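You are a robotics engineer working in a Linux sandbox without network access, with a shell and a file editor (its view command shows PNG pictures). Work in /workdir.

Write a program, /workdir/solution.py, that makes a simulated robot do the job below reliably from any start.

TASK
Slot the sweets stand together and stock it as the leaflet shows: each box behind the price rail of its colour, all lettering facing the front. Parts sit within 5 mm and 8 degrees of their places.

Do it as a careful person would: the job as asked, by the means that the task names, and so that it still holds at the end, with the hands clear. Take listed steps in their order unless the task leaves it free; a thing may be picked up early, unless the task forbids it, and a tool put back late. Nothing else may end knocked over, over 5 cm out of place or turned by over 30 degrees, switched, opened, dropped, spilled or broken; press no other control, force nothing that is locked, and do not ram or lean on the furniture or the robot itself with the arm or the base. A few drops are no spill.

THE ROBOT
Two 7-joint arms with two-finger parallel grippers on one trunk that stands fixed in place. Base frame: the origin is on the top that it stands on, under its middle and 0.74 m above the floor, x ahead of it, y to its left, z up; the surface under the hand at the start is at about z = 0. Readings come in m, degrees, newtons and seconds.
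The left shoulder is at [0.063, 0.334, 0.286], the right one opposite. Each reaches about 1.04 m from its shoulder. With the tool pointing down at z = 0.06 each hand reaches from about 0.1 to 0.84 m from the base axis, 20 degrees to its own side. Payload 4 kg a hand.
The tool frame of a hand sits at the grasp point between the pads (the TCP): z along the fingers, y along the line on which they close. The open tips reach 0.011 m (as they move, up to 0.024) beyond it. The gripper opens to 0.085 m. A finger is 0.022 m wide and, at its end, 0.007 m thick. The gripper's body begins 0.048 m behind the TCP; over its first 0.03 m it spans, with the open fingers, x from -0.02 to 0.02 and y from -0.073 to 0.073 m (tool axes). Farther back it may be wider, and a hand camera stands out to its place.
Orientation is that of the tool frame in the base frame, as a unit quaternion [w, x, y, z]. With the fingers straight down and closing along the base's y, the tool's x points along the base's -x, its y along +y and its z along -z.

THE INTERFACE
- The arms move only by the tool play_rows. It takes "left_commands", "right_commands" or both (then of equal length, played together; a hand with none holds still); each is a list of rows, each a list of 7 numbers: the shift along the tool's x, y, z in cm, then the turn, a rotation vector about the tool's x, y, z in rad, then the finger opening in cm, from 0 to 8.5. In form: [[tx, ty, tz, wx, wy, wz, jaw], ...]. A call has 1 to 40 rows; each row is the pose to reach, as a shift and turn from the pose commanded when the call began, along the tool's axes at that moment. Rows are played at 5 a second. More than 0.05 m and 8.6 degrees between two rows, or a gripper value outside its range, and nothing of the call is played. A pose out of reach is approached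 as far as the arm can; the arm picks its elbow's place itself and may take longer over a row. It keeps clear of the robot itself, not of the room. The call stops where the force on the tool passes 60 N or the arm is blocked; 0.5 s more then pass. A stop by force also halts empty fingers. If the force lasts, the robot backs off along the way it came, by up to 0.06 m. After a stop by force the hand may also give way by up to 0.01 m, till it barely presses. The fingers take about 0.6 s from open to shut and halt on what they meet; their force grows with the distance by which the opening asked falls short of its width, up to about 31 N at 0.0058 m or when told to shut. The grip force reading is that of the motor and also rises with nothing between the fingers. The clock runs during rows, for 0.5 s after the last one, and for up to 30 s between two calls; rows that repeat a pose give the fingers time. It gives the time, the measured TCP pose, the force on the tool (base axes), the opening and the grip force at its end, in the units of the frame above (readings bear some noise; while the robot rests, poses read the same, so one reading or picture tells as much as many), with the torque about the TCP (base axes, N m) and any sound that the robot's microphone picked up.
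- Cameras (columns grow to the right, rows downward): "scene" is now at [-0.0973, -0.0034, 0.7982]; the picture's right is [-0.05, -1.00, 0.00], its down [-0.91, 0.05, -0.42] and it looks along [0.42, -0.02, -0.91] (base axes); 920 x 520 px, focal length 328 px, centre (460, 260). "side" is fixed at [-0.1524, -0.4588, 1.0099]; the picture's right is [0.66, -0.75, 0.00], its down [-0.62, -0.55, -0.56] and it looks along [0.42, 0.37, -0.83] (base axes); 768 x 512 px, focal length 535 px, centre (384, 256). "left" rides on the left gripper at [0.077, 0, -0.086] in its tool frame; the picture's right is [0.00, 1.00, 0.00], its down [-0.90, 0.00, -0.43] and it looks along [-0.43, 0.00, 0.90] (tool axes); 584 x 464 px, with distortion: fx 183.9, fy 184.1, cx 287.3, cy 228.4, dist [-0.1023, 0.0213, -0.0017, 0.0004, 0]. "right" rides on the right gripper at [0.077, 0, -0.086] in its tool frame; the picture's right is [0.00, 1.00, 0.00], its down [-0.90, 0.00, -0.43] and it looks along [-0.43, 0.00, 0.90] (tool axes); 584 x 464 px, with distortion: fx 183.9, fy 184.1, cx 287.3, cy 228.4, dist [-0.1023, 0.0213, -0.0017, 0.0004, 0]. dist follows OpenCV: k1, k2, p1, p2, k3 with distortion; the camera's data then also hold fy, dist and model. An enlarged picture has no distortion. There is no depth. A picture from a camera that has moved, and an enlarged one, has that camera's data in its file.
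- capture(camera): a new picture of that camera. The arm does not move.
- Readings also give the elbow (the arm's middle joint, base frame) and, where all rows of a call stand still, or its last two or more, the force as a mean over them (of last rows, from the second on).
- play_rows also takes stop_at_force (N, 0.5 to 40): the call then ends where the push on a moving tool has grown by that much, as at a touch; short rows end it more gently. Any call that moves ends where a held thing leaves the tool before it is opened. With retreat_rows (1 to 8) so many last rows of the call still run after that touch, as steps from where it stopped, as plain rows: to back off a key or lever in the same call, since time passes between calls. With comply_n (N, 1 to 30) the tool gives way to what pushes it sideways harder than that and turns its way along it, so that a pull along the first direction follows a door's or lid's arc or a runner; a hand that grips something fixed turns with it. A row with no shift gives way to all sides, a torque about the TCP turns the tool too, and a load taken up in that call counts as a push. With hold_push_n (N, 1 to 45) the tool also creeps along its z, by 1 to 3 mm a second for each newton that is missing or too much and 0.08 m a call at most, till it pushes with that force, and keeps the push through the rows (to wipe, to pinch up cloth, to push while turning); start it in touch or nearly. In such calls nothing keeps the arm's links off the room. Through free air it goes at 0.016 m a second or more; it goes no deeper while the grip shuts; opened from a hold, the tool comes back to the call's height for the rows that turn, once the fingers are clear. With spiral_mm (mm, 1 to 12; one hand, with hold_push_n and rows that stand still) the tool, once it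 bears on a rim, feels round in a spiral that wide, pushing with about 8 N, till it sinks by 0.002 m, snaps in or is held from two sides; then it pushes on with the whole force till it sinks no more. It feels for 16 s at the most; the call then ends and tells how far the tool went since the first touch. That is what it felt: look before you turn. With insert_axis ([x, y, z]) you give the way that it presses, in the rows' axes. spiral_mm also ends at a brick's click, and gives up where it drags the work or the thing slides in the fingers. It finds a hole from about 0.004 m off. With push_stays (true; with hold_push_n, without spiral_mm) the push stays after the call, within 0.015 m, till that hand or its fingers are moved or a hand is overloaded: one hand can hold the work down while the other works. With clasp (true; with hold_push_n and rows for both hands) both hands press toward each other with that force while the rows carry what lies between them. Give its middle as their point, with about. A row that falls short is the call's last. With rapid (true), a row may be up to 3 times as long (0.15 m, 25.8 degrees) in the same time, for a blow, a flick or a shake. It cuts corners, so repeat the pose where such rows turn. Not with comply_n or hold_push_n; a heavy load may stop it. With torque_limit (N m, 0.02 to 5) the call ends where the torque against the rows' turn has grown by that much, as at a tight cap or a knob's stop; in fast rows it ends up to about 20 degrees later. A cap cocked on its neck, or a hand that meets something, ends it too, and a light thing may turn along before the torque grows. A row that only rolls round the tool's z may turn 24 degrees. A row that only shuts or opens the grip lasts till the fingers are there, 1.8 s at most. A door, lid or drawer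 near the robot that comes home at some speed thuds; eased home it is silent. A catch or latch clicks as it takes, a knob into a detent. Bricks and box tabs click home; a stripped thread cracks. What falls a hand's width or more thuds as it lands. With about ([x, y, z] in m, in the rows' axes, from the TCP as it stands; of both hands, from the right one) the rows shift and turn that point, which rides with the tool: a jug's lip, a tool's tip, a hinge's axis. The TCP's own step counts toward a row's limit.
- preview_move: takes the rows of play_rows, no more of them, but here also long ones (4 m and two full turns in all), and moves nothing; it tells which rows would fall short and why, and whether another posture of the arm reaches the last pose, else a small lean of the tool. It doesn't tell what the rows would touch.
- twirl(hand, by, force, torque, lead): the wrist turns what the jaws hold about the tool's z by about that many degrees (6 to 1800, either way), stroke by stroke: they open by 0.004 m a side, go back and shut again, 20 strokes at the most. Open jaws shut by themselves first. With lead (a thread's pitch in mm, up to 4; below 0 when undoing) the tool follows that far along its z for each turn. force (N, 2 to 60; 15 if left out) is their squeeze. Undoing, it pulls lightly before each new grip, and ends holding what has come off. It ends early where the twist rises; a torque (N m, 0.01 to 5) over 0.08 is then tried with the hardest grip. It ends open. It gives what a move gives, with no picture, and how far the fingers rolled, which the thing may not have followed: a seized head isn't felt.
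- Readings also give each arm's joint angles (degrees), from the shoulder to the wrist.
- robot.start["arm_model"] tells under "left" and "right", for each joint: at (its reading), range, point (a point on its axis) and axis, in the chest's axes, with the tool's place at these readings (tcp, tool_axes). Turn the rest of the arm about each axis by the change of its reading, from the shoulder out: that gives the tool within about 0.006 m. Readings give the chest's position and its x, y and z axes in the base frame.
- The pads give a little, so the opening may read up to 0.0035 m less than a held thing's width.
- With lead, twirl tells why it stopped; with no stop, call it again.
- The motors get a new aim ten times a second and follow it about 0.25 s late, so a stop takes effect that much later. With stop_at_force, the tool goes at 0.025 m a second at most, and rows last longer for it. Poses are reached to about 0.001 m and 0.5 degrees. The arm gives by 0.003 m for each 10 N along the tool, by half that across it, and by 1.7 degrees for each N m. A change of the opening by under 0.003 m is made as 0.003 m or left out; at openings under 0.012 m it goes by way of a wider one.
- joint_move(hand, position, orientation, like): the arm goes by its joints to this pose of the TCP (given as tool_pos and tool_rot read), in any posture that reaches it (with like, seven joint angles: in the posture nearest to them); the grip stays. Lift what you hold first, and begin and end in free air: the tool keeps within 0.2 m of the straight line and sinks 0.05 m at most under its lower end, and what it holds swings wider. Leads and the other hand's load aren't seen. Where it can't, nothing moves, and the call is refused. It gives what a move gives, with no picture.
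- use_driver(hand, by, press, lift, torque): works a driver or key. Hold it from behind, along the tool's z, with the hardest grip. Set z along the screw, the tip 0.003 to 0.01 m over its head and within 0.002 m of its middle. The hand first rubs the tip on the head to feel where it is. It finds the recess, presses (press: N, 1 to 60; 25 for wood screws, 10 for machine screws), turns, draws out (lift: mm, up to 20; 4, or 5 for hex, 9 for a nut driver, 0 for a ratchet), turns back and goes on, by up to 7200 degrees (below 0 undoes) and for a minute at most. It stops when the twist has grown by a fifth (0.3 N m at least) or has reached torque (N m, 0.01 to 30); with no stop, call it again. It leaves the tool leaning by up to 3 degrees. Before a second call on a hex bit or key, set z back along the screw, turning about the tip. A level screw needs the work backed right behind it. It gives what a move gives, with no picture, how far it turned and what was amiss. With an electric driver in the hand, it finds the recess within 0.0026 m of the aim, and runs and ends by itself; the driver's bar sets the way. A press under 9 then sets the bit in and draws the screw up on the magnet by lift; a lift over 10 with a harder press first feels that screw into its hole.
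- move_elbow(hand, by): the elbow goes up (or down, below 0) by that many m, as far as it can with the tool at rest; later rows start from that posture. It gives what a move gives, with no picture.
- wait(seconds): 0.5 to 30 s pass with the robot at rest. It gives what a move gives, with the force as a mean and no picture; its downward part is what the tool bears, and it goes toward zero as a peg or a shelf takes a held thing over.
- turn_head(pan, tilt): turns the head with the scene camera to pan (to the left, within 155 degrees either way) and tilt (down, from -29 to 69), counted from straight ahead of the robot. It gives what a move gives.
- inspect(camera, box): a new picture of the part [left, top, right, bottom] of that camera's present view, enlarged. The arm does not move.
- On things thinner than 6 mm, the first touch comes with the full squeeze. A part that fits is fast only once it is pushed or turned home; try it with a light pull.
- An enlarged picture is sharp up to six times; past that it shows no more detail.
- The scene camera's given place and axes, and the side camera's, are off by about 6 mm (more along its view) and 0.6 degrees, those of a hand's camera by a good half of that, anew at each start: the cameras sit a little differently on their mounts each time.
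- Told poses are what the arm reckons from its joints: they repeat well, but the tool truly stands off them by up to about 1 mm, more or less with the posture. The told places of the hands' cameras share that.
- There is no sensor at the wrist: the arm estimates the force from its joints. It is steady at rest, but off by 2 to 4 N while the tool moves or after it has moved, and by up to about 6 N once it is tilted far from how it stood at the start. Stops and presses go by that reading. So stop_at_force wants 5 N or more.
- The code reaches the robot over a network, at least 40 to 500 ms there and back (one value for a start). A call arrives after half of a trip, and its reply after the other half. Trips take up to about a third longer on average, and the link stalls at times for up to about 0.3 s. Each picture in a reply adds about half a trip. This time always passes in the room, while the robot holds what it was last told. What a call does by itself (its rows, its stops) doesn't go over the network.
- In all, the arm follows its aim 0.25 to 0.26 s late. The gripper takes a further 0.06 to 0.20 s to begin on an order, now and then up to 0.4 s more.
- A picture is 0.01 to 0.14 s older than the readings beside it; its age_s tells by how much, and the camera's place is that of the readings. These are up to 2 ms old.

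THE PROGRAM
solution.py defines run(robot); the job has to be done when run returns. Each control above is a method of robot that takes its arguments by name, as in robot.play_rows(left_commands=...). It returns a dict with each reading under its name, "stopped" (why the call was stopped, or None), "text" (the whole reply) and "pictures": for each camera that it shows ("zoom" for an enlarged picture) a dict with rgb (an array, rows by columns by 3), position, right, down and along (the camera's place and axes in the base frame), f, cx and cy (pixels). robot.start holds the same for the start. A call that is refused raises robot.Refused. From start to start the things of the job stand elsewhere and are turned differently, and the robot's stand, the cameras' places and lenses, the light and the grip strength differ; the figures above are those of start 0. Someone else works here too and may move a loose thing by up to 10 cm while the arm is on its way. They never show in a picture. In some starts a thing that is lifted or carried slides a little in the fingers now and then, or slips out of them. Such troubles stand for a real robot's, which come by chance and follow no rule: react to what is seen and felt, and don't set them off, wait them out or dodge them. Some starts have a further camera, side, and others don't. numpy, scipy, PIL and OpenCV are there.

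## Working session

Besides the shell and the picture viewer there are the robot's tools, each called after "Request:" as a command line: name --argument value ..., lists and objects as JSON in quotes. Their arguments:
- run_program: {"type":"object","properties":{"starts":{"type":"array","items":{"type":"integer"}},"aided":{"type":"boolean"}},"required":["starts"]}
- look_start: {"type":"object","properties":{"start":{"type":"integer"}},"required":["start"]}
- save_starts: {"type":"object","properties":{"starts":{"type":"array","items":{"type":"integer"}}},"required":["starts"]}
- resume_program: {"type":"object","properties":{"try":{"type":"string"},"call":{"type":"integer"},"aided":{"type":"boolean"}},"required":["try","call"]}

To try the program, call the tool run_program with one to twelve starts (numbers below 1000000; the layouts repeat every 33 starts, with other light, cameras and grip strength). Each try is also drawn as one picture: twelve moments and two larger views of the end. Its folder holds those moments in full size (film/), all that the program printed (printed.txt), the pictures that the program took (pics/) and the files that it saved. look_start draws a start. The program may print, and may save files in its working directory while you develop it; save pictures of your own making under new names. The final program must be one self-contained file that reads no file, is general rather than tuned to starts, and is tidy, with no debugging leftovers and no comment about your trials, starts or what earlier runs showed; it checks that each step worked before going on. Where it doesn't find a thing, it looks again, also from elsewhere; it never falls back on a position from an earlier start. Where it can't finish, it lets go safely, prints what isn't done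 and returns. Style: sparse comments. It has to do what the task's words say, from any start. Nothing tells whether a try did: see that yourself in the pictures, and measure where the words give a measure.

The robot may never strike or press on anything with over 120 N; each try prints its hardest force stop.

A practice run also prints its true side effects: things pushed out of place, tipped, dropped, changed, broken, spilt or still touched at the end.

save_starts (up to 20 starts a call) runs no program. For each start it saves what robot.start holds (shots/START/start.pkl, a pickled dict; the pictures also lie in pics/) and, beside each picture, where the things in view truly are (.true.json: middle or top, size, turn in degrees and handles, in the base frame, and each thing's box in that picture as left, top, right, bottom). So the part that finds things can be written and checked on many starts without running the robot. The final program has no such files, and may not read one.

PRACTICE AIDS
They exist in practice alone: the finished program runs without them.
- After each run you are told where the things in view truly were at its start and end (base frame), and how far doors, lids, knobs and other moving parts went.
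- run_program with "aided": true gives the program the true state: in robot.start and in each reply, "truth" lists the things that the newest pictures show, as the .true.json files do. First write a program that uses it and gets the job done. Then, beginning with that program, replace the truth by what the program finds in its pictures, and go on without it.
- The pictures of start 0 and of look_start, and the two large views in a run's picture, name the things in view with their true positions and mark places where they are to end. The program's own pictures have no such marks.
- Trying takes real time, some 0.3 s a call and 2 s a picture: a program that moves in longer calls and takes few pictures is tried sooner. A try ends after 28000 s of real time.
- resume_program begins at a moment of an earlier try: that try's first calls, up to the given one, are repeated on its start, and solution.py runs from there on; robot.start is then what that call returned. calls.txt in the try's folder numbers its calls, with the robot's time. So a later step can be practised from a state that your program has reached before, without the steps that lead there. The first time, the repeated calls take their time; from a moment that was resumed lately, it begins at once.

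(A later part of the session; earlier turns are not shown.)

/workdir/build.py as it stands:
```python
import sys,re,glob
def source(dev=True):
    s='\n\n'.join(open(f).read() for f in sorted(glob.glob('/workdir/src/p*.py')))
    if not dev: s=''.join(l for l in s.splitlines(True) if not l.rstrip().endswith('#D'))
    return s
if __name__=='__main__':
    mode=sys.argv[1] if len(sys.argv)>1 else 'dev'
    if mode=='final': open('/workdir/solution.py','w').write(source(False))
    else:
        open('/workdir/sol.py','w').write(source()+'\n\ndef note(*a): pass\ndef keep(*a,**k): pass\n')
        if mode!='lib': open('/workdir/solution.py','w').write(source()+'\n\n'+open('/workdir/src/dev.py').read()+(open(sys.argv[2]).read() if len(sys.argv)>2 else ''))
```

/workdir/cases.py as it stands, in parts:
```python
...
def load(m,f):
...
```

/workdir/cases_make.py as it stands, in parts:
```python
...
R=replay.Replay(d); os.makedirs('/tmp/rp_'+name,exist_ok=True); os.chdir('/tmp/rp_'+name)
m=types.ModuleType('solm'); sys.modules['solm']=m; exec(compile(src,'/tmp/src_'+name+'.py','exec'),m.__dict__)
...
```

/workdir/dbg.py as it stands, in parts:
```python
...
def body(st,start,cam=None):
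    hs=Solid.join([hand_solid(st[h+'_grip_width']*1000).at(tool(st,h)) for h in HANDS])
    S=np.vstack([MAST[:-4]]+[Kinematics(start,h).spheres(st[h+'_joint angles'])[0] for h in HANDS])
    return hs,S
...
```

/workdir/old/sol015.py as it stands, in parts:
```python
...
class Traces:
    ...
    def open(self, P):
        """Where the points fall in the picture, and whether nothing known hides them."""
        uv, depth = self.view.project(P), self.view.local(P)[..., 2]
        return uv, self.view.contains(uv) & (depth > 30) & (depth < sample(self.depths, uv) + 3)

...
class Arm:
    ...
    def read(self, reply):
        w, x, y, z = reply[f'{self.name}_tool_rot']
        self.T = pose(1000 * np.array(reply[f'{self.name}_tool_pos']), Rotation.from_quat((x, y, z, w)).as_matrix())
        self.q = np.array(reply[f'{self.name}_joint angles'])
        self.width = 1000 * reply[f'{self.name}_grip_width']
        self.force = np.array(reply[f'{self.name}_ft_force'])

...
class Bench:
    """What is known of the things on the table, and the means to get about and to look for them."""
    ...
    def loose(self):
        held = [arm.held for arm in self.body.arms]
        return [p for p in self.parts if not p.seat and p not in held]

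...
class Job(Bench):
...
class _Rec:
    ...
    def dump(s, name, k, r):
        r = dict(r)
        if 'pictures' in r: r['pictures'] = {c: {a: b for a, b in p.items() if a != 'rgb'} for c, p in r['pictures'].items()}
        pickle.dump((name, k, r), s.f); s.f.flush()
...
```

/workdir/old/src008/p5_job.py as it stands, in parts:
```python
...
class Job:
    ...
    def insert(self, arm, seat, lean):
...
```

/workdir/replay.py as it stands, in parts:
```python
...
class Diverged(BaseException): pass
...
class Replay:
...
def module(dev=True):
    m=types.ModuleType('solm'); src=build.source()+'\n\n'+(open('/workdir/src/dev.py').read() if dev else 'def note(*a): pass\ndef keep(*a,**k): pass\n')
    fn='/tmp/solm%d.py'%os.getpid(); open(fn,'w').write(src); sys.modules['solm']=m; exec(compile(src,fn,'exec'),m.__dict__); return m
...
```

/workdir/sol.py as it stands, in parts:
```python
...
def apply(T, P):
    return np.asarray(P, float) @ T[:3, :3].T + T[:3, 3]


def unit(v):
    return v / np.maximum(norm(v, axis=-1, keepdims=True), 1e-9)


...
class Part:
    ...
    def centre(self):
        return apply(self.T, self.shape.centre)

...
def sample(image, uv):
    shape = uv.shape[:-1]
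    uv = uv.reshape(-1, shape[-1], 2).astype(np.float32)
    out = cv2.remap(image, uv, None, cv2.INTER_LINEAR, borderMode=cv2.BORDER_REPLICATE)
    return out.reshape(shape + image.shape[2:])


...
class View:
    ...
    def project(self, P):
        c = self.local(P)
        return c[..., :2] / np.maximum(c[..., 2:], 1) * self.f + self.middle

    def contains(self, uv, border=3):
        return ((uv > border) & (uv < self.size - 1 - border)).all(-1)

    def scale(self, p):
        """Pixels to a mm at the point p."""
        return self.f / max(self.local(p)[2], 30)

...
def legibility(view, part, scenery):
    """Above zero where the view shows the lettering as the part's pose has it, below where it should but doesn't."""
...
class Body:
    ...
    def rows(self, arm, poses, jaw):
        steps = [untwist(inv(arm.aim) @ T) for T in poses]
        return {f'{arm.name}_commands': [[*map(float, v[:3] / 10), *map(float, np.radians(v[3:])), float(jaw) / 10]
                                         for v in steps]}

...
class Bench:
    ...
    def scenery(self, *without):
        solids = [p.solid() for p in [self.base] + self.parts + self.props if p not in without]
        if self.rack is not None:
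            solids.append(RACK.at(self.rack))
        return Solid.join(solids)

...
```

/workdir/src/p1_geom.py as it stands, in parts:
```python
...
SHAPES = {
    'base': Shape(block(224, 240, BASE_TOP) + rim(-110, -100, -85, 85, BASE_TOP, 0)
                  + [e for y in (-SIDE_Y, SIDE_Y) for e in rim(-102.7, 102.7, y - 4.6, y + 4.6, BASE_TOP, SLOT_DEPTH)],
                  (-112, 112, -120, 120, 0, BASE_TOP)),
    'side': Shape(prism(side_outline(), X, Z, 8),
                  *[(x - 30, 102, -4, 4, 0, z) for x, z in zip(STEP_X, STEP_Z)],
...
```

View /workdir/m.png

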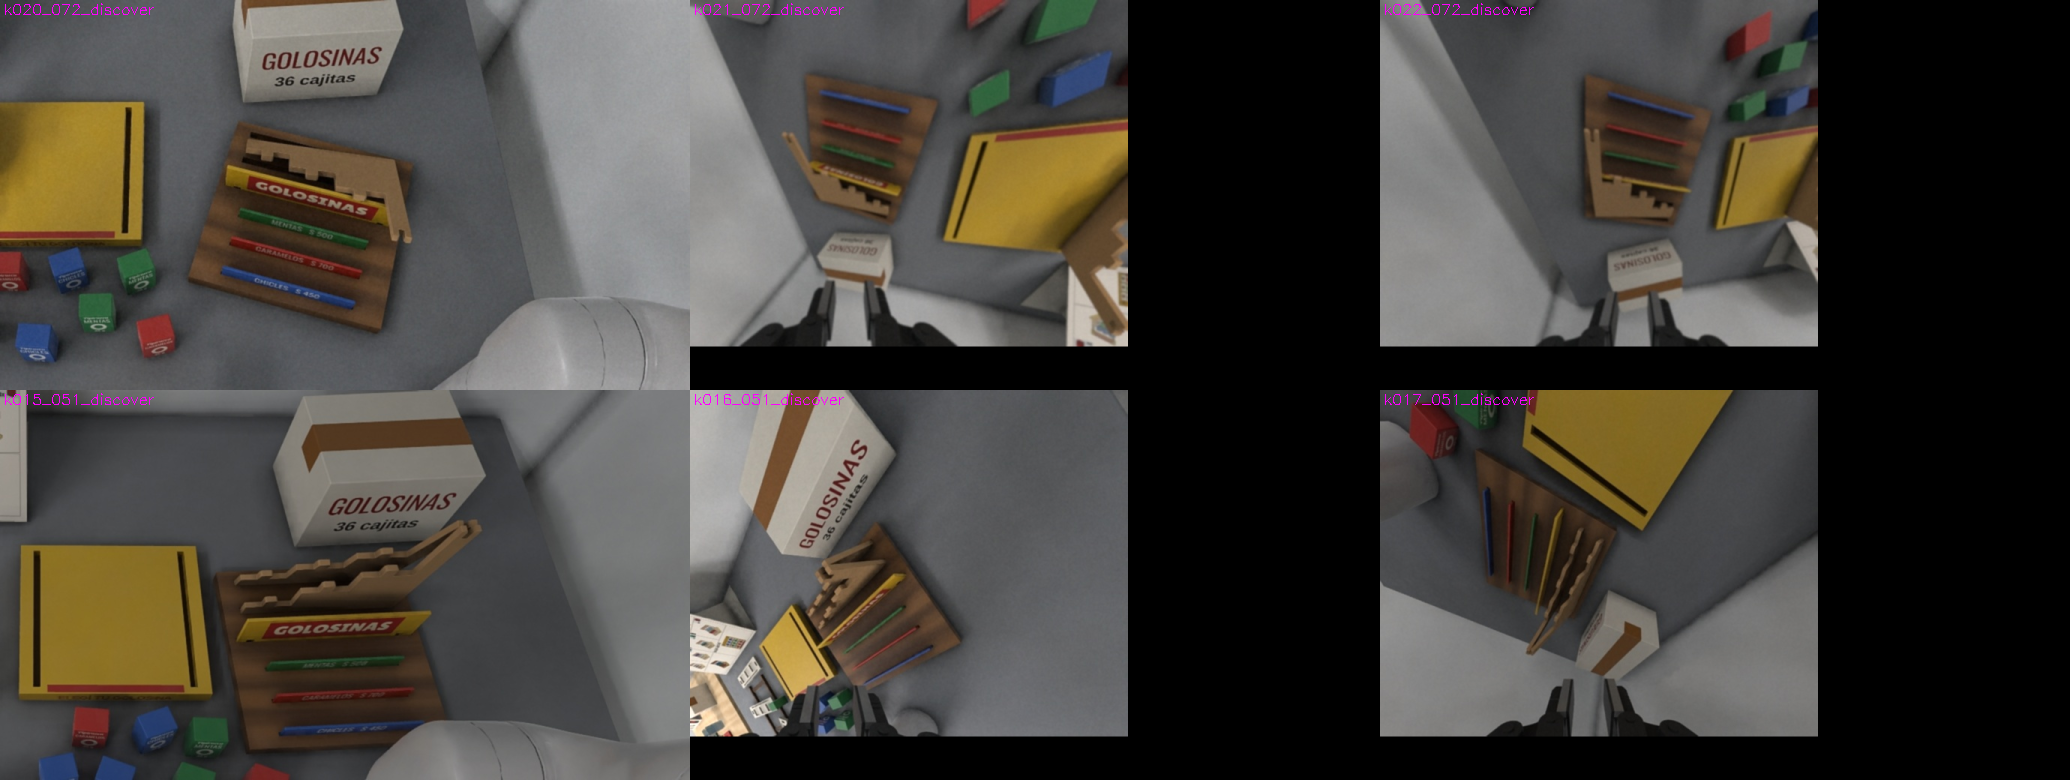

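```bash
cd /workdir && cat cases.py cases_make.py ctest.py cshow.py replay.py; ls cases | tr '\n' ' '
```

```text
import sys,os,pickle,glob,time,numpy as np,cv2
sys.path.insert(0,'/workdir')
import replay
def load(m,f):
    st=pickle.load(open(f,'rb')); j=m.Job.__new__(m.Job)
    j.base=m.Part('base','yellow',st['base']); j.rack=st['rack']; j.clutter=st['clutter']; j.vacated=st['vacated']; j.seats=m.leaflet(j.base); j.parts=[]; j.props=[m.Part(k,'white',T) for k,T in st.get('props',[])]; j.last_seen={}
    j.backdrop=m.Solid(*st['backdrop'])
    class B: arms=[]
    j.body=B()
    for kind,colour,T,seat,stray in st['parts']:
        p=m.Part(kind,colour,T); p.stray=stray; j.parts.append(p)
        if seat is not None: p.seat=j.seats[seat]; p.seat.part=p
    vs=[]
    for d in st['views']:
        v=m.View.__new__(m.View); v.__dict__.update(d); v.hands=m.Solid(*d['hands']); v.rgb=d['rgb'].astype(np.float32); v.cache,v.gradients={},{}; vs.append(v)
    return j,st,vs
def draw(m,v,parts,j=None,img=None):
    im=np.clip(v.rgb[...,::-1]*105,0,255).astype(np.uint8) if img is None else img
    for p in parts:
        o=m.Outline(v,p,j.scenery(p) if j else m.Solid.of())
        if not len(o.points): continue
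        off,clear=o.match(1.); near=(abs(off)<max(1.,.7*v.scale(p.centre())))&(clear>.25)
        for uv,k in zip(v.project(o.world()),near): cv2.circle(im,tuple(np.int32(uv*16)),28,(255,255,0) if k else (255,0,255),-1,cv2.LINE_AA,4)
    return im
def sheet(rows,w=480,h=380,name='/workdir/m.png'):
    out=[]
    n=max(len(r) for r in rows)
    for r in rows:
        line=[]
        for im in r+[np.zeros((h,w,3),np.uint8)]*(n-len(r)):
            s=min(w/im.shape[1],h/im.shape[0]); im=cv2.resize(im,None,fx=s,fy=s,interpolation=cv2.INTER_AREA); c=np.zeros((h,w,3),np.uint8); c[:im.shape[0],:im.shape[1]]=im[:h,:w]; line.append(c)
        out.append(np.hstack(line))
    cv2.imwrite(name,np.vstack(out))
"""python3 cases_make.py runs/DIR srcfile: replays a run with the program that made it and stores each discover call"""
import sys,os,pickle,types,copy,numpy as np
sys.path.insert(0,'/workdir')
import replay
d=os.path.abspath(sys.argv[1]); src=open(sys.argv[2]).read(); name=os.path.basename(d)
R=replay.Replay(d); os.makedirs('/tmp/rp_'+name,exist_ok=True); os.chdir('/tmp/rp_'+name)
m=types.ModuleType('solm'); sys.modules['solm']=m; exec(compile(src,'/tmp/src_'+name+'.py','exec'),m.__dict__)
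m.keep=lambda *a,**k:None
orig=m.Bench.discover; n=[0]
def vdump(v): return dict(told=v.told,T=v.T,f=v.f,middle=v.middle,size=v.size,hands=(v.hands.c,v.hands.R,v.hands.h),arms=v.arms,rgb=v.rgb.astype(np.float16))
def disc(self,kind,colour,views,P,likely,*a,**k):
    st=dict(call=m._N[0],props=[(p.kind,p.T) for p in getattr(self,'props',[])],kind=kind,colour=colour,P=P,likely=likely,base=self.base.T,rack=self.rack,clutter=self.clutter,vacated=self.vacated,
      parts=[(p.kind,p.colour,p.T,p.seat and self.seats.index(p.seat),p.stray) for p in self.parts],views=[vdump(v) for v in views],backdrop=(self.backdrop.c,self.backdrop.R,self.backdrop.h))
    r=orig(self,kind,colour,views,P,likely,*a,**k); st['result']=r and r.T; n[0]+=1
    pickle.dump(st,open('/workdir/cases/%s_%03d_%d.pkl'%(name,m._N[0],n[0]),'wb')); return r
m.Bench.discover=disc
m.run(R)
"""python3 ctest.py repeats patterns..."""
from cases import *
os.chdir('/tmp'); m=replay.module(False); np.set_printoptions(suppress=True,precision=2,linewidth=200)
found=[]
po=m.pick_out
def spy(*a,**k):
    r=po(*a,**k); found.append(r); return r
m.pick_out=spy
for a in sys.argv[2:]:
    f=sorted(glob.glob('/workdir/cases/*'+a+'*'))[-1]; j,st,vs=load(m,f); out=[]; t=time.time()
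    for i in range(int(sys.argv[1])):
        found.clear(); r=j.discover(st['kind'],st['colour'],vs,st['P'],st['likely'],.48)
        good=[x for x in found if x[0] is r]; other=max([x[1] for x in found if r is None or m.norm(x[0].centre()-r.centre())>25],default=0)
        out.append(('%s %s %.2f'%(str(np.round(r.centre()).astype(int)).replace('  ',' '),str(np.round(r.T[2,:3],1)).replace('  ',' '),good[0][1]) if r else 'none')+' (%.2f)'%other)
    print(a,st['kind'],'%.0fs'%((time.time()-t)/int(sys.argv[1])),' | '.join(out),flush=True)
from cases import *
os.chdir('/tmp'); m=replay.module(False); rows=[]
for a in sys.argv[1:]:
    f=sorted(glob.glob('/workdir/cases/*'+a+'*'))[0]; j,st,vs=load(m,f)
    area=np.c_[st['P'].min(0),st['P'].max(0)][:2].ravel(); sc=j.scenery(); alike={c:j.alike(c) for c in [st['colour']]+['red']*(st['kind']=='header')}
    tr=[m.Traces(v,alike,area,sc) for v in vs]
    rows.append([draw(m,v,[]) for v in vs])
    rows.append([np.uint8(np.clip(np.dstack([128+80*t.signs]*3)*np.where(t.depths<m.FAR,1,0)[...,None]*(0,0,-.4)+np.dstack([128+80*t.signs]*3),0,255)) for t in tr])
sheet(rows,520,330)
"""python3 replay.py runs/NNN_startS [maxcall]: runs the present code against the recorded replies, in out/"""
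import sys,os,pickle,glob,cv2,shutil,types
sys.path.insert(0,'/workdir')
import build
class Diverged(BaseException): pass
def records(d):
    f=open(d+'/replies.pkl','rb'); out=[]
    while True:
        try: out.append(pickle.load(f))
        except EOFError: break
    pics=sorted(p for p in glob.glob(d+'/pics/*.png'))
    for name,k,r in out:
        for c,p in r.get('pictures',{}).items():
            m=[x for x in pics if x.endswith('_'+c+'.png')]
            if m: p['file']=m[0]; pics.remove(m[0])
    return out
def load(r):
    r=dict(r)
    if 'pictures' in r: r['pictures']={c:dict(p,rgb=cv2.imread(p['file'])[...,::-1].copy()) for c,p in r['pictures'].items() if 'file' in p}
    return r
class Replay:
    class Refused(Exception): pass
    def __init__(s,d,limit=1e9):
        s.rec=records(os.path.abspath(d)); s.start=load(s.rec[0][2]); s.i=0; s.limit=limit
    def __getattr__(s,name):
        def f(**k):
            s.i+=1
            # moves that the new code leaves out or adds are passed over
            while name in('inspect','capture') and s.i<len(s.rec) and s.rec[s.i][0] not in('inspect','capture') and LOOSE: s.i+=1
            if s.i>=len(s.rec) or s.i>s.limit: raise Diverged('end of record')
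            if s.rec[s.i][0]!=name: raise Diverged(f'{s.i}: {name} but recorded {s.rec[s.i][0]}')
            r=s.rec[s.i][2]
            if 'refused' in r: raise s.Refused(r['refused'])
            return load(r)
        return f
LOOSE=False
def module(dev=True):
    m=types.ModuleType('solm'); src=build.source()+'\n\n'+(open('/workdir/src/dev.py').read() if dev else 'def note(*a): pass\ndef keep(*a,**k): pass\n')
    fn='/tmp/solm%d.py'%os.getpid(); open(fn,'w').write(src); sys.modules['solm']=m; exec(compile(src,fn,'exec'),m.__dict__); return m
def fresh():
    shutil.rmtree('/workdir/out',ignore_errors=True); os.makedirs('/workdir/out'); os.chdir('/workdir/out')
def views(m,d):
    """all enlarged pictures of a run as (call, camera name, View), and the Body"""
    R=Replay(d); body=m.Body(R); out=[]; n=0
    for name,k,r in R.rec[1:]:
        if 'refused' in r: continue
        n+=1
        if 'left_tool_pos' in r:
            for a in body.arms: a.read(r)
        if name=='inspect': out.append((n,k['camera'],m.View(load(r)['pictures']['zoom'],body.cameras[k['camera']],*body.blockers())))
    return out,body
if __name__=='__main__':
    R=Replay(sys.argv[1],int(sys.argv[2]) if len(sys.argv)>2 else 1e9); fresh(); m=module(); m.run(R)
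012_start66_068_1.pkl 012_start66_068_2.pkl 012_start66_074_3.pkl 012_start66_074_4.pkl 012_start66_083_5.pkl 012_start66_089_6.pkl 012_start66_191_7.pkl 012_start66_197_8.pkl 012_start66_263_9.pkl 012_start66_269_10.pkl 012_start66_408_11.pkl 012_start66_414_12.pkl 012_start66_463_13.pkl 012_start66_469_14.pkl 012_start66_475_15.pkl 012_start66_481_16.pkl 012_start66_489_17.pkl 012_start66_489_18.pkl 012_start66_497_19.pkl 012_start66_508_20.pkl 012_start66_630_21.pkl 012_start66_630_22.pkl 012_start66_638_23.pkl 012_start69_069_1.pkl 012_start69_069_2.pkl 012_start69_075_3.pkl 012_start69_145_4.pkl 012_start69_151_5.pkl 012_start69_157_6.pkl 012_start69_164_7.pkl 012_start69_170_8.pkl 012_start69_170_9.pkl 012_start69_178_10.pkl 012_start69_186_11.pkl 012_start69_195_12.pkl 012_start69_195_13.pkl 012_start69_202_14.pkl 012_start69_202_15.pkl 012_start69_208_16.pkl 012_start69_216_17.pkl 012_start69_223_18.pkl 012_start69_223_19.pkl 012_start69_229_20.pkl 012_start69_235_21.pkl 012_start69_242_22.pkl 012_start69_242_23.pkl 012_start69_248_24.pkl 012_start69_248_25.pkl 012_start69_254_26.pkl 012_start69_254_27.pkl 012_start69_261_28.pkl 012_start69_261_29.pkl 012_start73_046_1.pkl 012_start73_052_2.pkl 012_start73_064_3.pkl 012_start73_070_4.pkl 012_start73_204_5.pkl 012_start73_204_6.pkl 012_start73_210_7.pkl 012_start73_210_8.pkl 012_start73_216_10.pkl 012_start73_216_9.pkl 012_start73_225_11.pkl 012_start73_225_12.pkl 012_start73_231_13.pkl 012_start77_048_1.pkl 012_start77_058_2.pkl 
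```

```bash
cd /workdir && mkdir -p states && python3 - <<'E'
s=open('cases_make.py').read()
s=s.replace("R=replay.Replay(d);","R=replay.Replay(d,int(sys.argv[3]) if len(sys.argv)>3 else 1e9);")
s=s.replace("m.Bench.discover=disc\n","""m.Bench.discover=disc
oplan=m.Job.plan
def plan(self):
    if any(p.stray for p in self.loose()):
        r,self.body.robot=self.body.robot,None
        pickle.dump(self,open('/workdir/states/%s_%03d.pkl'%(name,m._N[0]),'wb')); self.body.robot=r
    if m._N[0]>=R.limit: raise replay.Diverged('limit')
    return oplan(self)
m.Job.plan=plan
""")
open('cases_make.py','w').write(s)
E
export OMP_NUM_THREADS=1; (printf "82 73\n79 52\n83 337\n70 445\n" | xargs -P2 -L1 bash -c 'timeout 560 python3 cases_make.py runs/015_start$0 old/sol015.py $1 | tail -2 | cut -c1-150'); ls states cases | grep 015 | tr '\n' ' '
```

```text
sim 189 s, real 50 s, cpu 50

sim 163 s, real 54 s, cpu 54

sim 776 s, real 73 s, cpu 71

sim 1098 s, real 288 s, cpu 286
015_start70_052_1.pkl 015_start70_059_2.pkl 015_start70_159_3.pkl 015_start70_165_4.pkl 015_start70_233_5.pkl 015_start70_239_6.pkl 015_start70_256_7.pkl 015_start70_265_8.pkl 015_start70_282_9.pkl 015_start70_288_10.pkl 015_start70_306_11.pkl 015_start70_314_12.pkl 015_start70_372_13.pkl 015_start70_378_14.pkl 015_start70_437_15.pkl 015_start70_443_16.pkl 015_start79_051_1.pkl 015_start79_051_2.pkl 015_start82_072_1.pkl 015_start82_072_2.pkl 015_start83_051_1.pkl 015_start83_057_2.pkl 015_start83_167_3.pkl 015_start83_176_4.pkl 015_start83_221_5.pkl 015_start83_227_6.pkl 015_start83_329_7.pkl 015_start83_335_8.pkl 015_start70_061.pkl 015_start70_167.pkl 015_start70_241.pkl 015_start70_267.pkl 015_start70_290.pkl 015_start70_316.pkl 015_start70_380.pkl 015_start70_400.pkl 015_start70_420.pkl 015_start83_059.pkl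 015_start83_179.pkl 015_start83_229.pkl 
```

```bash
cd /workdir && export OMP_NUM_THREADS=1; (printf "83 345\n78 606\n" | xargs -P2 -L1 bash -c 'timeout 560 python3 cases_make.py runs/015_start$0 old/sol015.py $1 | tail -2 | cut -c1-150') & 
sleep 200; cd /workdir; ls states cases | grep -E "015_start(83|78)" | tr '\n' ' '; cat src/p1_geom.py | sed -n 1,260p
```

```text
015_start78_077_1.pkl 015_start78_084_2.pkl 015_start78_127_3.pkl 015_start78_133_4.pkl 015_start78_219_5.pkl 015_start78_225_6.pkl 015_start78_330_7.pkl 015_start78_336_8.pkl 015_start78_371_9.pkl 015_start78_377_10.pkl 015_start78_439_11.pkl 015_start78_445_12.pkl 015_start78_593_13.pkl 015_start78_599_14.pkl 015_start83_051_1.pkl 015_start83_057_2.pkl 015_start83_167_3.pkl 015_start83_176_4.pkl 015_start83_221_5.pkl 015_start83_227_6.pkl 015_start83_329_7.pkl 015_start83_335_8.pkl 015_start78_086.pkl 015_start78_135.pkl 015_start78_227.pkl 015_start78_338.pkl 015_start78_379.pkl 015_start78_447.pkl 015_start78_601.pkl 015_start83_059.pkl 015_start83_179.pkl 015_start83_229.pkl 015_start83_337.pkl 015_start83_339.pkl 015_start83_341.pkl 015_start83_343.pkl """Assembles and stocks the sweets stand. Lengths are in mm, angles in degrees, poses are 4x4 matrices."""
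import itertools
from collections import namedtuple
from contextlib import suppress

import cv2
import numpy as np
from numpy.linalg import inv, norm
from scipy import ndimage
from scipy.spatial.transform import Rotation

HANDS = ('left', 'right')
X, Y, Z = np.eye(3)
RANDOM = np.random.default_rng(0)


# ---------------------------------------------------------------- geometry

def pose(p=(0, 0, 0), R=None):
    T = np.eye(4)
    T[:3, 3] = p
    if R is not None:
        T[:3, :3] = R
    return T


def shift(x=0., y=0., z=0.):
    return pose((x, y, z))


def turn(axis, angle):
    return pose(R=Rotation.from_rotvec(np.radians(angle) * np.asarray(axis, float)).as_matrix())


def twist(v):
    """Pose (or poses) from a shift and a rotation vector."""
    v = np.asarray(v, float)
    T = np.zeros(v.shape[:-1] + (4, 4))
    T[..., :3, :3] = Rotation.from_rotvec(np.radians(v[..., 3:])).as_matrix()
    T[..., :3, 3] = v[..., :3]
    T[..., 3, 3] = 1
    return T


def untwist(T):
    return np.r_[T[:3, 3], np.degrees(Rotation.from_matrix(T[:3, :3]).as_rotvec())]


def apart(A, B):
    v = untwist(inv(A) @ B)
    return norm(v[:3]), norm(v[3:])


def apply(T, P):
    return np.asarray(P, float) @ T[:3, :3].T + T[:3, 3]


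def unit(v):
    return v / np.maximum(norm(v, axis=-1, keepdims=True), 1e-9)


def aligning(a, b):
    """The least turn that takes the direction a to b."""
    return turn(unit(np.cross(a, b)), np.degrees(np.arctan2(norm(np.cross(a, b)), a @ b)))


def heading(T):
    return np.degrees(np.arctan2(T[1, 0] - T[0, 1], T[0, 0] + T[1, 1]))


def flat(x, y, z, yaw):
    return shift(x, y, z) @ turn(Z, yaw)


def chain(a, b, n):
    """Spheres (x, y, z, radius) from a to b."""
    return np.linspace(np.asarray(a, float), np.asarray(b, float), n, axis=-2)


class Solid:
    """A set of oriented boxes."""

    def __init__(self, c, R, h):
        self.c, self.R, self.h = c, R, h

    @classmethod
    def of(cls, *spans):
        s = np.array(spans, float).reshape(-1, 3, 2)
        return cls(s.mean(2), np.tile(np.eye(3), (len(s), 1, 1)), abs(s[..., 1] - s[..., 0]) / 2)

    @classmethod
    def join(cls, solids):
        solids = [cls.of(), *solids]
        return cls(*(np.concatenate([getattr(s, k) for s in solids]) for k in 'cRh'))

    def at(self, T):
        T = np.reshape(T, (-1, 1, 4, 4))
        c = (T[..., :3, :3] @ self.c[..., None])[..., 0] + T[..., :3, 3]
        return Solid(c.reshape(-1, 3), (T[..., :3, :3] @ self.R).reshape(-1, 3, 3), np.tile(self.h, (len(T), 1)))

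    def grown(self, by):
        return Solid(self.c, self.R, np.maximum(self.h + by, .1))

    def corners(self):
        signs = np.array(list(itertools.product((-1, 1), repeat=3)))
        return (self.c[:, None] + (signs * self.h[:, None]) @ self.R.transpose(0, 2, 1)).reshape(-1, 3)

    def local(self, P):
        return (P[None] - self.c[:, None]) @ self.R

    def distance(self, P):
        """Signed distance of each point from each box."""
        q = abs(self.local(P)) - self.h[:, None]
        return norm(np.maximum(q, 0), axis=2) + np.minimum(q.max(2), 0)

    def gap_to_spheres(self, S):
        return (self.distance(S[:, :3]) - S[:, 3]).min(initial=np.inf)

    def gaps(self, other, enough=40.):
        """The gap to each of the other's boxes."""
        out = np.full(len(other.c), float(enough))
        j, i = np.nonzero(other.distance(self.c) - norm(self.h, axis=1) < enough)
        if len(i):
            A, B = self.R[i], other.R[j]
            a, b = A.transpose(0, 2, 1), B.transpose(0, 2, 1)
            axes = np.concatenate([a, b, unit(np.cross(a[:, :, None], b[:, None]).reshape(-1, 9, 3))], 1)
            sep = (abs(axes @ (other.c[j] - self.c[i])[..., None]) - abs(axes @ A) @ self.h[i][..., None]
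                   - abs(axes @ B) @ other.h[j][..., None])[..., 0]
            sep[norm(axes, axis=2) < .5] = -np.inf
            np.minimum.at(out, j, sep.max(1))
        return out

    def gap(self, other, enough=40.):
        return self.gaps(other, enough).min(initial=enough)

    def entry(self, eye, P):
        """The share of the way from the eye to each point at which the first box is met."""
        if len(P) > 2000:
            return np.concatenate([self.entry(eye, P[i:i + 2000]) for i in range(0, len(P), 2000)])
        o = self.local(eye[None])
        d = self.local(P) - o
        d = np.where(abs(d) < 1e-9, 1e-9, d)
        mid, half = -o / d, self.h[:, None] / abs(d)
        near, far = (mid - half).max(2), (mid + half).min(2)
        return np.where((near < far) & (near > 0), near, 1).min(0, initial=1)

    def hides(self, eye, P):
        return self.entry(eye, P) < 1

    def skin(self, count):
        """Points spread evenly over the surface of these upright boxes, and the normals there."""
        areas = np.tile(self.h.prod(1, keepdims=True) / self.h, 2).ravel()
        box, face = np.divmod(RANDOM.choice(len(areas), 6 * count, p=areas / areas.sum()), 6)
        normals = np.vstack([np.eye(3), -np.eye(3)])[face]
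        P = self.c[box] + self.h[box] * np.where(normals, normals, RANDOM.uniform(-1, 1, normals.shape))
        outer = np.flatnonzero((self.distance(P + .1 * normals) > 0).all(0) & ((self.distance(P) < .01).argmax(0) == box))
        return P[outer[:count]], normals[outer[:count]]


def spheres_hide(S, eye, P):
    d = P - eye
    length = norm(d, axis=1)
    c = S[:, :3] - eye
    along = np.clip(c @ (d / length[:, None]).T, 0, length)
    return (((c ** 2).sum(1)[:, None] - along ** 2 < S[:, 3:] ** 2) & (along > 0)).any(0)


def sphere_gaps(A, B):
    """The gap from the spheres A to each of the spheres B."""
    return (norm(A[:, None, :3] - B[:, :3], axis=2) - A[:, 3:] - B[:, 3]).min(0)


# ---------------------------------------------------------------- the parts
# Each part's frame is the stand's: x from the front to the back, z up, the origin in the middle of its foot.
# An edge is its two ends, the normals of its two faces and the widths of those faces.

BASE_TOP, SLOT_DEPTH, SIDE_Y = 22., 12., 98.
STEP_X, STEP_Z, TAB_HEIGHT = (-72., -12., 48.), (30., 66., 102.), 15.
POST_X, POST_TOP, HEADER_FOOT = 91., 200., 170.
SHELF_TOP, GROOVE_X, GROOVE_DEPTH = 12., -21.5, 8.
POCKET_X, POCKET_PITCH, POCKET_DEPTH = 5., 62., 6.
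ROW_COLOURS = ('red', 'green', 'blue')


def edge(a, b, n1, n2, w1, w2):
    return np.r_[a, b, n1, n2, w1, w2]


def prism(outline, u, v, thickness):
    """Edges of a plate whose outline runs counter-clockwise in the u-v plane."""
    P = np.array(outline, float) @ [u, v]
    w = np.cross(u, v)
    d = np.roll(P, -1, 0) - P
    n, length, half = np.cross(unit(d), w), norm(d, axis=1), w * thickness / 2
    edges = []
    for i, p in enumerate(P):
        if length[i] > 5:
            edges += [edge(p + s * half, p + d[i] + s * half, n[i], s * w, thickness, 20) for s in (-1, 1)]
        if np.cross(d[i - 1], d[i]) @ w > 0:
            edges.append(edge(p - half, p + half, n[i - 1], n[i], length[i - 1], length[i]))
    return edges


def block(x, y, z, rounded=0.):
    x, z = x / 2 - rounded, z - rounded
    return prism([(-x, rounded), (x, rounded), (x, z), (-x, z)], X, Z, y - 2 * rounded)


def rim(x0, x1, y0, y1, z, depth):
    """Edges round a recess in a top face; one without depth is a printed patch."""
    P = np.array([(x0, y0, z), (x1, y0, z), (x1, y1, z), (x0, y1, z)], float)
    return [edge(a, b, Z, np.cross(Z, unit(b - a)), 20, depth) for a, b in zip(P, np.roll(P, -1, 0))]


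def side_outline():
    out = [(-102, 0), (102, 0), (102, POST_TOP), (96.8, POST_TOP), (94.3, 196), (94.3, 185), (87.7, 185),
           (87.7, 196), (85.2, POST_TOP), (80, POST_TOP), (80, STEP_Z[2])]
    for x, z, below in zip(STEP_X[::-1], STEP_Z[::-1], (STEP_Z[1], STEP_Z[0], None)):
        top = z + TAB_HEIGHT
        out += [(x + 8, z), (x + 8, top - 1.5), (x + 6.5, top), (x - 6.5, top), (x - 8, top - 1.5), (x - 8, z),
                (x - 30, z)] + ([(x - 30, below)] if below else [])
    return out


def header_outline():
    out = [(-115, 0)]
    for y in (-SIDE_Y, SIDE_Y):
        out += [(y - 6.8, 0), (y - 4.8, 3), (y - 4.8, 15), (y + 4.8, 15), (y + 4.8, 3), (y + 6.8, 0)]
    return out + [(115, 0), (115, 62), (-115, 62)]


class Shape:
    def __init__(self, edges, *spans, creased=True):
        self.creased = creased
        self.solid = Solid.of(*spans)
        corners = self.solid.corners()
        self.size = np.ptp(corners, axis=0)
        self.centre = corners.min(0) + self.size / 2
        self.flips = [pose(self.centre) @ turn(axis, 180) @ pose(-self.centre) for axis in (np.zeros(3), X, Y, Z)]
        self.per_mm = np.r_[1, 1, 1, np.degrees(2.5 / np.sqrt(self.size @ self.size - self.size ** 2))]
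        edges = np.array(edges)
        lengths = norm(edges[:, 3:6] - edges[:, :3], axis=1)
        counts = np.clip(np.round(1.4 * np.sqrt(lengths)), 3, 18).astype(int)
        t = np.concatenate([(np.arange(n) + 1) / (n + 1) for n in counts])[:, None]
        e = np.repeat(edges, counts, 0)
        self.points = e[:, :3] * (1 - t) + e[:, 3:6] * t
        self.along = unit(e[:, 3:6] - e[:, :3])
        self.normals = e[:, 6:12].reshape(-1, 2, 3)
        self.widths = e[:, 12:]
        self.index = np.repeat(np.arange(len(edges)), counts)  #D
        self.edges = edges  #D


SHAPES = {
    'base': Shape(block(224, 240, BASE_TOP) + rim(-110, -100, -85, 85, BASE_TOP, 0)
                  + [e for y in (-SIDE_Y, SIDE_Y) for e in rim(-102.7, 102.7, y - 4.6, y + 4.6, BASE_TOP, SLOT_DEPTH)],
                  (-112, 112, -120, 120, 0, BASE_TOP)),
    'side': Shape(prism(side_outline(), X, Z, 8),
                  *[(x - 30, 102, -4, 4, 0, z) for x, z in zip(STEP_X, STEP_Z)],
                  *[(x - 8, x + 8, -4, 4, z, z + TAB_HEIGHT) for x, z in zip(STEP_X, STEP_Z)],
```

```bash
cd /workdir && cat > t_rect.py <<'E'
from cases import *
os.chdir('/tmp'); m=replay.module(False); rows=[]
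def rect(v,p):
    y,z=np.meshgrid(np.arange(90,-90,-.3),np.arange(30,-4,-.3)); P=m.apply(p.T,np.dstack([np.full(y.shape,-2.),y,z]))
    im=np.clip(m.sample(v.rgb,v.project(P))[...,::-1]*130,0,255).astype(np.uint8)
    for zz in (0,8,16,26): im[int((30-zz)/.3),:14]=(255,0,255)
    for yy in (-85,-60,-40,0,40,60,85): im[:8,int((90-yy)/.3)]=(255,0,255)
    return im
for a in sys.argv[1:]:
    j,st,vs=load(m,sorted(glob.glob('/workdir/cases/*'+a+'*'))[-1])
    ps=[p for p in j.parts if p.kind=='rail']+([m.Part('rail',st['colour'],st['result'])] if st['kind']=='rail' and st['result'] is not None else [])
    for p in ps:
        v=max(vs,key=lambda v:(p.T[:3,0]@m.unit(p.centre()-v.eye))*v.scale(p.centre())*v.contains(v.project(p.centre())))
        rows.append(rect(v,p)); print(a,p,round(p.T[:3,0]@m.unit(p.centre()-v.eye),2),[round(sum(m.legibility(v,m.Part('rail',p.colour,p.T@f),j.scenery(p)) for v in vs),2) for f in p.shape.flips])
while len(rows)%3: rows.append(rows[0]*0)
cv2.imwrite('/workdir/m.png',np.vstack([np.hstack(rows[i:i+3]) for i in range(0,len(rows),3)]))
E
python3 t_rect.py 015_start83_227 015_start83_335 015_start70_378 015_start78_593 015_start78_599 015_start78_445
```

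```text
015_start83_227 red rail -0.43 [0.0, 0.0, np.float64(0.01), np.float64(-0.1)]
015_start83_227 green rail -0.31 [0.0, 0.0, np.float64(-0.11), np.float64(0.04)]
015_start83_227 blue rail -0.57 [0.0, 0.0, np.float64(0.02), np.float64(-0.06)]
015_start83_335 green rail 0.52 [0.0, 0.0, 0.0, 0.0]
015_start83_335 blue rail 0.6 [0.0, 0.0, 0.0, 0.0]
015_start83_335 red rail -0.74 [0.0, 0.0, np.float64(-0.14), np.float64(-0.17)]
015_start70_378 red rail 0.49 [0.0, 0.0, 0.0, 0.0]
015_start70_378 green rail 0.58 [0.0, 0.0, np.float64(-0.04), np.float64(0.02)]
015_start70_378 blue rail 0.83 [np.float64(0.71), np.float64(-1.07), 0.0, 0.0]
015_start78_593 green rail 0.55 [np.float64(0.02), np.float64(-0.11), 0.0, 0.0]
015_start78_593 red rail 0.49 [np.float64(0.03), np.float64(-0.08), 0.0, 0.0]
015_start78_593 blue rail 0.5 [0.0, 0.0, 0.0, 0.0]
015_start78_599 green rail 0.37 [np.float64(0.02), np.float64(-0.05), 0.0, 0.0]
015_start78_599 red rail 0.13 [0.0, 0.0, 0.0, 0.0]
015_start78_599 blue rail 0.5 [0.0, 0.0, 0.0, 0.0]
015_start78_445 green rail 0.07 [0.0, 0.0, 0.0, 0.0]
015_start78_445 blue rail 0.47 [0.0, 0.0, 0.0, 0.0]
015_start78_445 red rail 0.62 [np.float64(0.07), np.float64(-0.16), 0.0, 0.0]
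```

View /workdir/m.png

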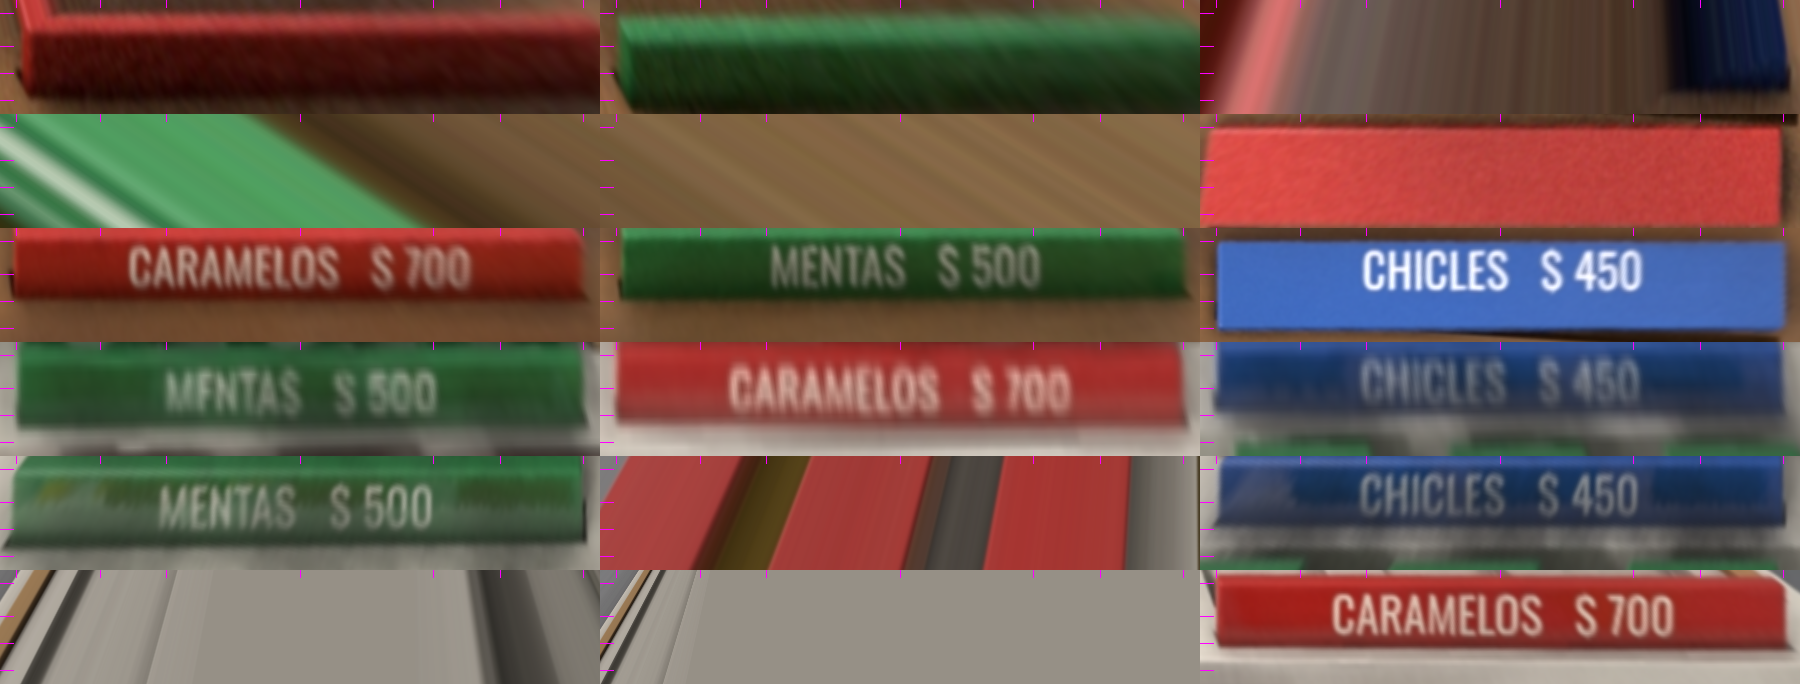

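```bash
cd /workdir && sed -n 260,400p src/p1_geom.py; cat > states.py <<'E'
import sys,os,pickle,glob,time,numpy as np,cv2
sys.path.insert(0,'/workdir')
import replay
np.set_printoptions(suppress=True,precision=2,linewidth=200)
def load(m,a):
    j=pickle.load(open(sorted(glob.glob('/workdir/states/*'+a+'*'))[-1],'rb'))
    for p in j.parts+[j.base]+j.props: p.shape=m.SHAPES[p.kind]
    return j
E
ls states | tr '\n' ' '
```

```text
                  *[(x - 8, x + 8, -4, 4, z, z + TAB_HEIGHT) for x, z in zip(STEP_X, STEP_Z)],
                  (80, 102, -4, 4, 102, 185), (80, 86, -4, 4, 185, POST_TOP), (96, 102, -4, 4, 185, POST_TOP)),
    'shelf': Shape(block(56, 220, SHELF_TOP) + rim(-24, -19, -85.7, 85.7, SHELF_TOP, GROOVE_DEPTH)
                   + [e for y in (-SIDE_Y, SIDE_Y) for e in rim(-8.7, 8.7, y - 4.75, y + 4.75, SHELF_TOP, SHELF_TOP)]
                   + [e for y in (-POCKET_PITCH, 0, POCKET_PITCH)
                      for e in rim(-11.15, 21.15, y - 21.15, y + 21.15, SHELF_TOP, POCKET_DEPTH)],
                   (-28, 28, -110, 110, 0, SHELF_TOP)),
    'header': Shape(prism(header_outline(), Y, Z, 5), (-2.5, 2.5, -115, 115, 15, 62), (-2.5, 2.5, -91, 91, 0, 15),
                    (-2.5, 2.5, -115, -105, 0, 15), (-2.5, 2.5, 105, 115, 0, 15)),
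    'rail': Shape(block(4, 170, 26), (-2, 2, -85, 85, 0, 26)),
    'box': Shape(block(30, 40, 56, .45), (-15, 15, -20, 20, 0, 56), creased=False),
    'carton': Shape(block(146, 198, 126), (-73, 73, -99, 99, 0, 126), creased=False),
    'leaflet': Shape(block(3, 420, 310), (-1.5, 60, -210, 210, 0, 310), creased=False),
}


class Part:
    def __init__(self, kind, colour, T):
        self.kind, self.colour, self.T = kind, colour, T
        self.shape = SHAPES[kind]
        self.seat, self.stray, self.amount = None, False, 0

    def __str__(self):
        return f'{self.colour} {self.kind}'

    def solid(self):
        return self.shape.solid.at(self.T)

    def centre(self):
        return apply(self.T, self.shape.centre)

    def fallen(self):
        return self.T[2, 2] < .95


# ---------------------------------------------------------------- the robot's body

MAST = np.vstack([chain((0, 0, 5, 49), (0, 0, 55, 49), 3), chain((0, 0, 85, 38), (-8, 0, 120, 22), 3),
                  chain((-12, 0, 135, 22), (-155, 0, 740, 27), 26), [(-130, 0, 820, 90)]])
MAST_PLATE = Solid.of((-110, 68, -27, 27, 82, 113))
WRIST = np.array((0, 0, -309.))


def tip_reach(width):
    """How far the fingertips stand beyond the tool's origin at this opening."""
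    return np.interp(width, (24, 40, 56, 70, 85), (24, 22.5, 20, 16.5, 11))


def hand_solid(width):
    w, tip = width / 2, tip_reach(width)
    ky, kz = (np.interp(width, (0, 24, 40, 56, 85), v) for v in ((62, 66, 67.5, 68.5, 69), (-62, -69, -74, -79, -87)))
    spans = [(-19.5, 19.5, -25, 25, -70, -46), (-19.5, 19.5, -42, 42, -100, -62), (-38, 38, -38, 38, -170, -100),
             (-55, -31, -15, 15, -120, -83), (64, 100, -14, 14, -115, -83), (35, 70, -10, 10, -125, -100),
             (35, 80, -47, 47, -170, -135)]
    links = []
    for s in (-1, 1):
        spans += [(-11, 11, s * w, s * (w + 7.5), tip - 8, tip), (-11, 11, s * w, s * (w + 13), tip - 40, tip - 6),
                  (-14, 14, s * w, s * (w + 30), tip - 54, tip - 40), (-14, 14, s * 20, s * (ky - 3), kz - 9, kz + 6)]
        for half, (y0, z0), (y1, z1) in ((14, (w + 25, tip - 48), (ky - 7, kz)), (19.5, (w + 8, tip - 50), (13, -63))):
            slant = turn(X, -s * np.degrees(np.arctan2(y1 - y0, z1 - z0)))
            bar = Solid.of((-half, half, -7, 7, -5, np.hypot(y1 - y0, z1 - z0) + 4))
            links.append(bar.at(shift(0, s * y0, z0) @ slant))
    return Solid.join([Solid.of(*spans), *links])


class Kinematics:
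    def __init__(self, start, hand):
        model = start['arm_model'][hand]
        chest = pose(1000 * np.array(start['chest position']), np.array(start['chest axes']).T)
        self.zero = np.array(model['at'])
        self.limit = np.array(model['range'])
        self.points = apply(chest, 1000 * np.array(model['point']))
        self.axes = unit(np.array(model['axis']) @ chest[:3, :3].T)
        self.hats = np.array([np.cross(np.eye(3), a) for a in self.axes])
        self.tool = chest @ pose(1000 * np.array(model['tcp']),
                                 Rotation.from_matrix(np.array(model['tool_axes']).T).as_matrix())

    def forward(self, q):
        """Tool poses, joint points and joint axes for rows of joint angles."""
        d = np.radians(np.atleast_2d(q) - self.zero)[..., None, None]
        steps = np.eye(3) + np.sin(d) * self.hats + (1 - np.cos(d)) * (self.hats @ self.hats)
        M = np.tile(np.eye(4), (len(d), 1, 1))
        P, A = np.empty((2, len(d), 7, 3))
        for i in range(7):
            P[:, i] = M[:, :3, :3] @ self.points[i] + M[:, :3, 3]
            A[:, i] = M[:, :3, :3] @ self.axes[i]
            M[:, :3, :3] = M[:, :3, :3] @ steps[:, i]
            M[:, :3, 3] = P[:, i] - M[:, :3, :3] @ self.points[i]
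        return M @ self.tool, P, A

    def solve(self, T, q, keep_swivel=False, rounds=14):
        """Joint angles near q that reach T, and whether they do."""
        q = np.array(q, float, ndmin=2)
        for _ in range(rounds):
            now, P, A = self.forward(q)
            spin = Rotation.from_matrix(T[..., :3, :3] @ now[:, :3, :3].transpose(0, 2, 1)).as_rotvec()
            e = np.c_[T[..., :3, 3] - now[:, :3, 3], 300 * spin]
            if abs(e).max() < .1:
                break
            J = np.concatenate([np.cross(A, now[:, None, :3, 3] - P), 300 * A], 2)
            if keep_swivel:
                J[:, 2] = 0
            step = (J @ np.linalg.solve(J.transpose(0, 2, 1) @ J + 30 * np.eye(6), e[..., None]))[..., 0]
            q += np.degrees(step * np.minimum(1, .6 / np.maximum(abs(step).max(1, keepdims=True), 1e-9)))
        return q, norm(e, axis=1) < .5

    def margin(self, q):
        """Degrees to the nearest joint limit or stretched-out elbow."""
        q = np.atleast_2d(q)
        return np.minimum(np.minimum(q - self.limit[:, 0], self.limit[:, 1] - q).min(1), q[:, 3] - 12)

    def spans(self, T):
        return 245 < norm(apply(T, WRIST) - self.points[1]) < 728

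    def postures(self, T):
        if not self.spans(T):
            return np.zeros((0, 7))
        wrist = apply(T, WRIST) - self.points[1]
        swivels = np.array([0, -20, 20, -40, 40, -65, 65])
        q = np.tile([np.degrees(np.arctan2(wrist[1], wrist[0])) * np.sign(self.axes[0, 2]), 20, 0, 95, 0, 60, 0],
                    (len(swivels), 1))
        q[:, 2] = swivels
        now, _, A = self.forward(q)
        x = now[:, :3, 0]
        q[:, 6] = np.degrees(np.arctan2((np.cross(x, T[:3, 0]) * A[:, 6]).sum(1), x @ T[:3, 0]))
        q, ok = self.solve(T, q, keep_swivel=True)
        q = (q[ok] + 180) % 360 - 180
        return q[self.margin(q) > 3]

    def spheres(self, q):
        """The column, the upper arm, the forearm and the wrist as spheres, for each row of q."""
        P = self.forward(q)[1]

        def at(i, r):
            return np.c_[P[:, i], np.full(len(P), r)]
        foot = at(0, 48) * (1, 1, 0, 1)
        return np.concatenate([chain(foot, at(0, 48), 5), chain(at(0, 50), at(1, 64), 4), chain(at(1, 54), at(3, 54), 10),
                               chain(at(3, 52), at(5, 46), 8), chain(at(5, 48), at(6, 44), 5)], 1)
015_start70_061.pkl 015_start70_167.pkl 015_start70_241.pkl 015_start70_267.pkl 015_start70_290.pkl 015_start70_316.pkl 015_start70_380.pkl 015_start70_400.pkl 015_start70_420.pkl 015_start78_086.pkl 015_start78_135.pkl 015_start78_227.pkl 015_start78_338.pkl 015_start78_379.pkl 015_start78_447.pkl 015_start78_601.pkl 015_start83_059.pkl 015_start83_179.pkl 015_start83_229.pkl 015_start83_337.pkl 015_start83_339.pkl 015_start83_341.pkl 015_start83_343.pkl 
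```

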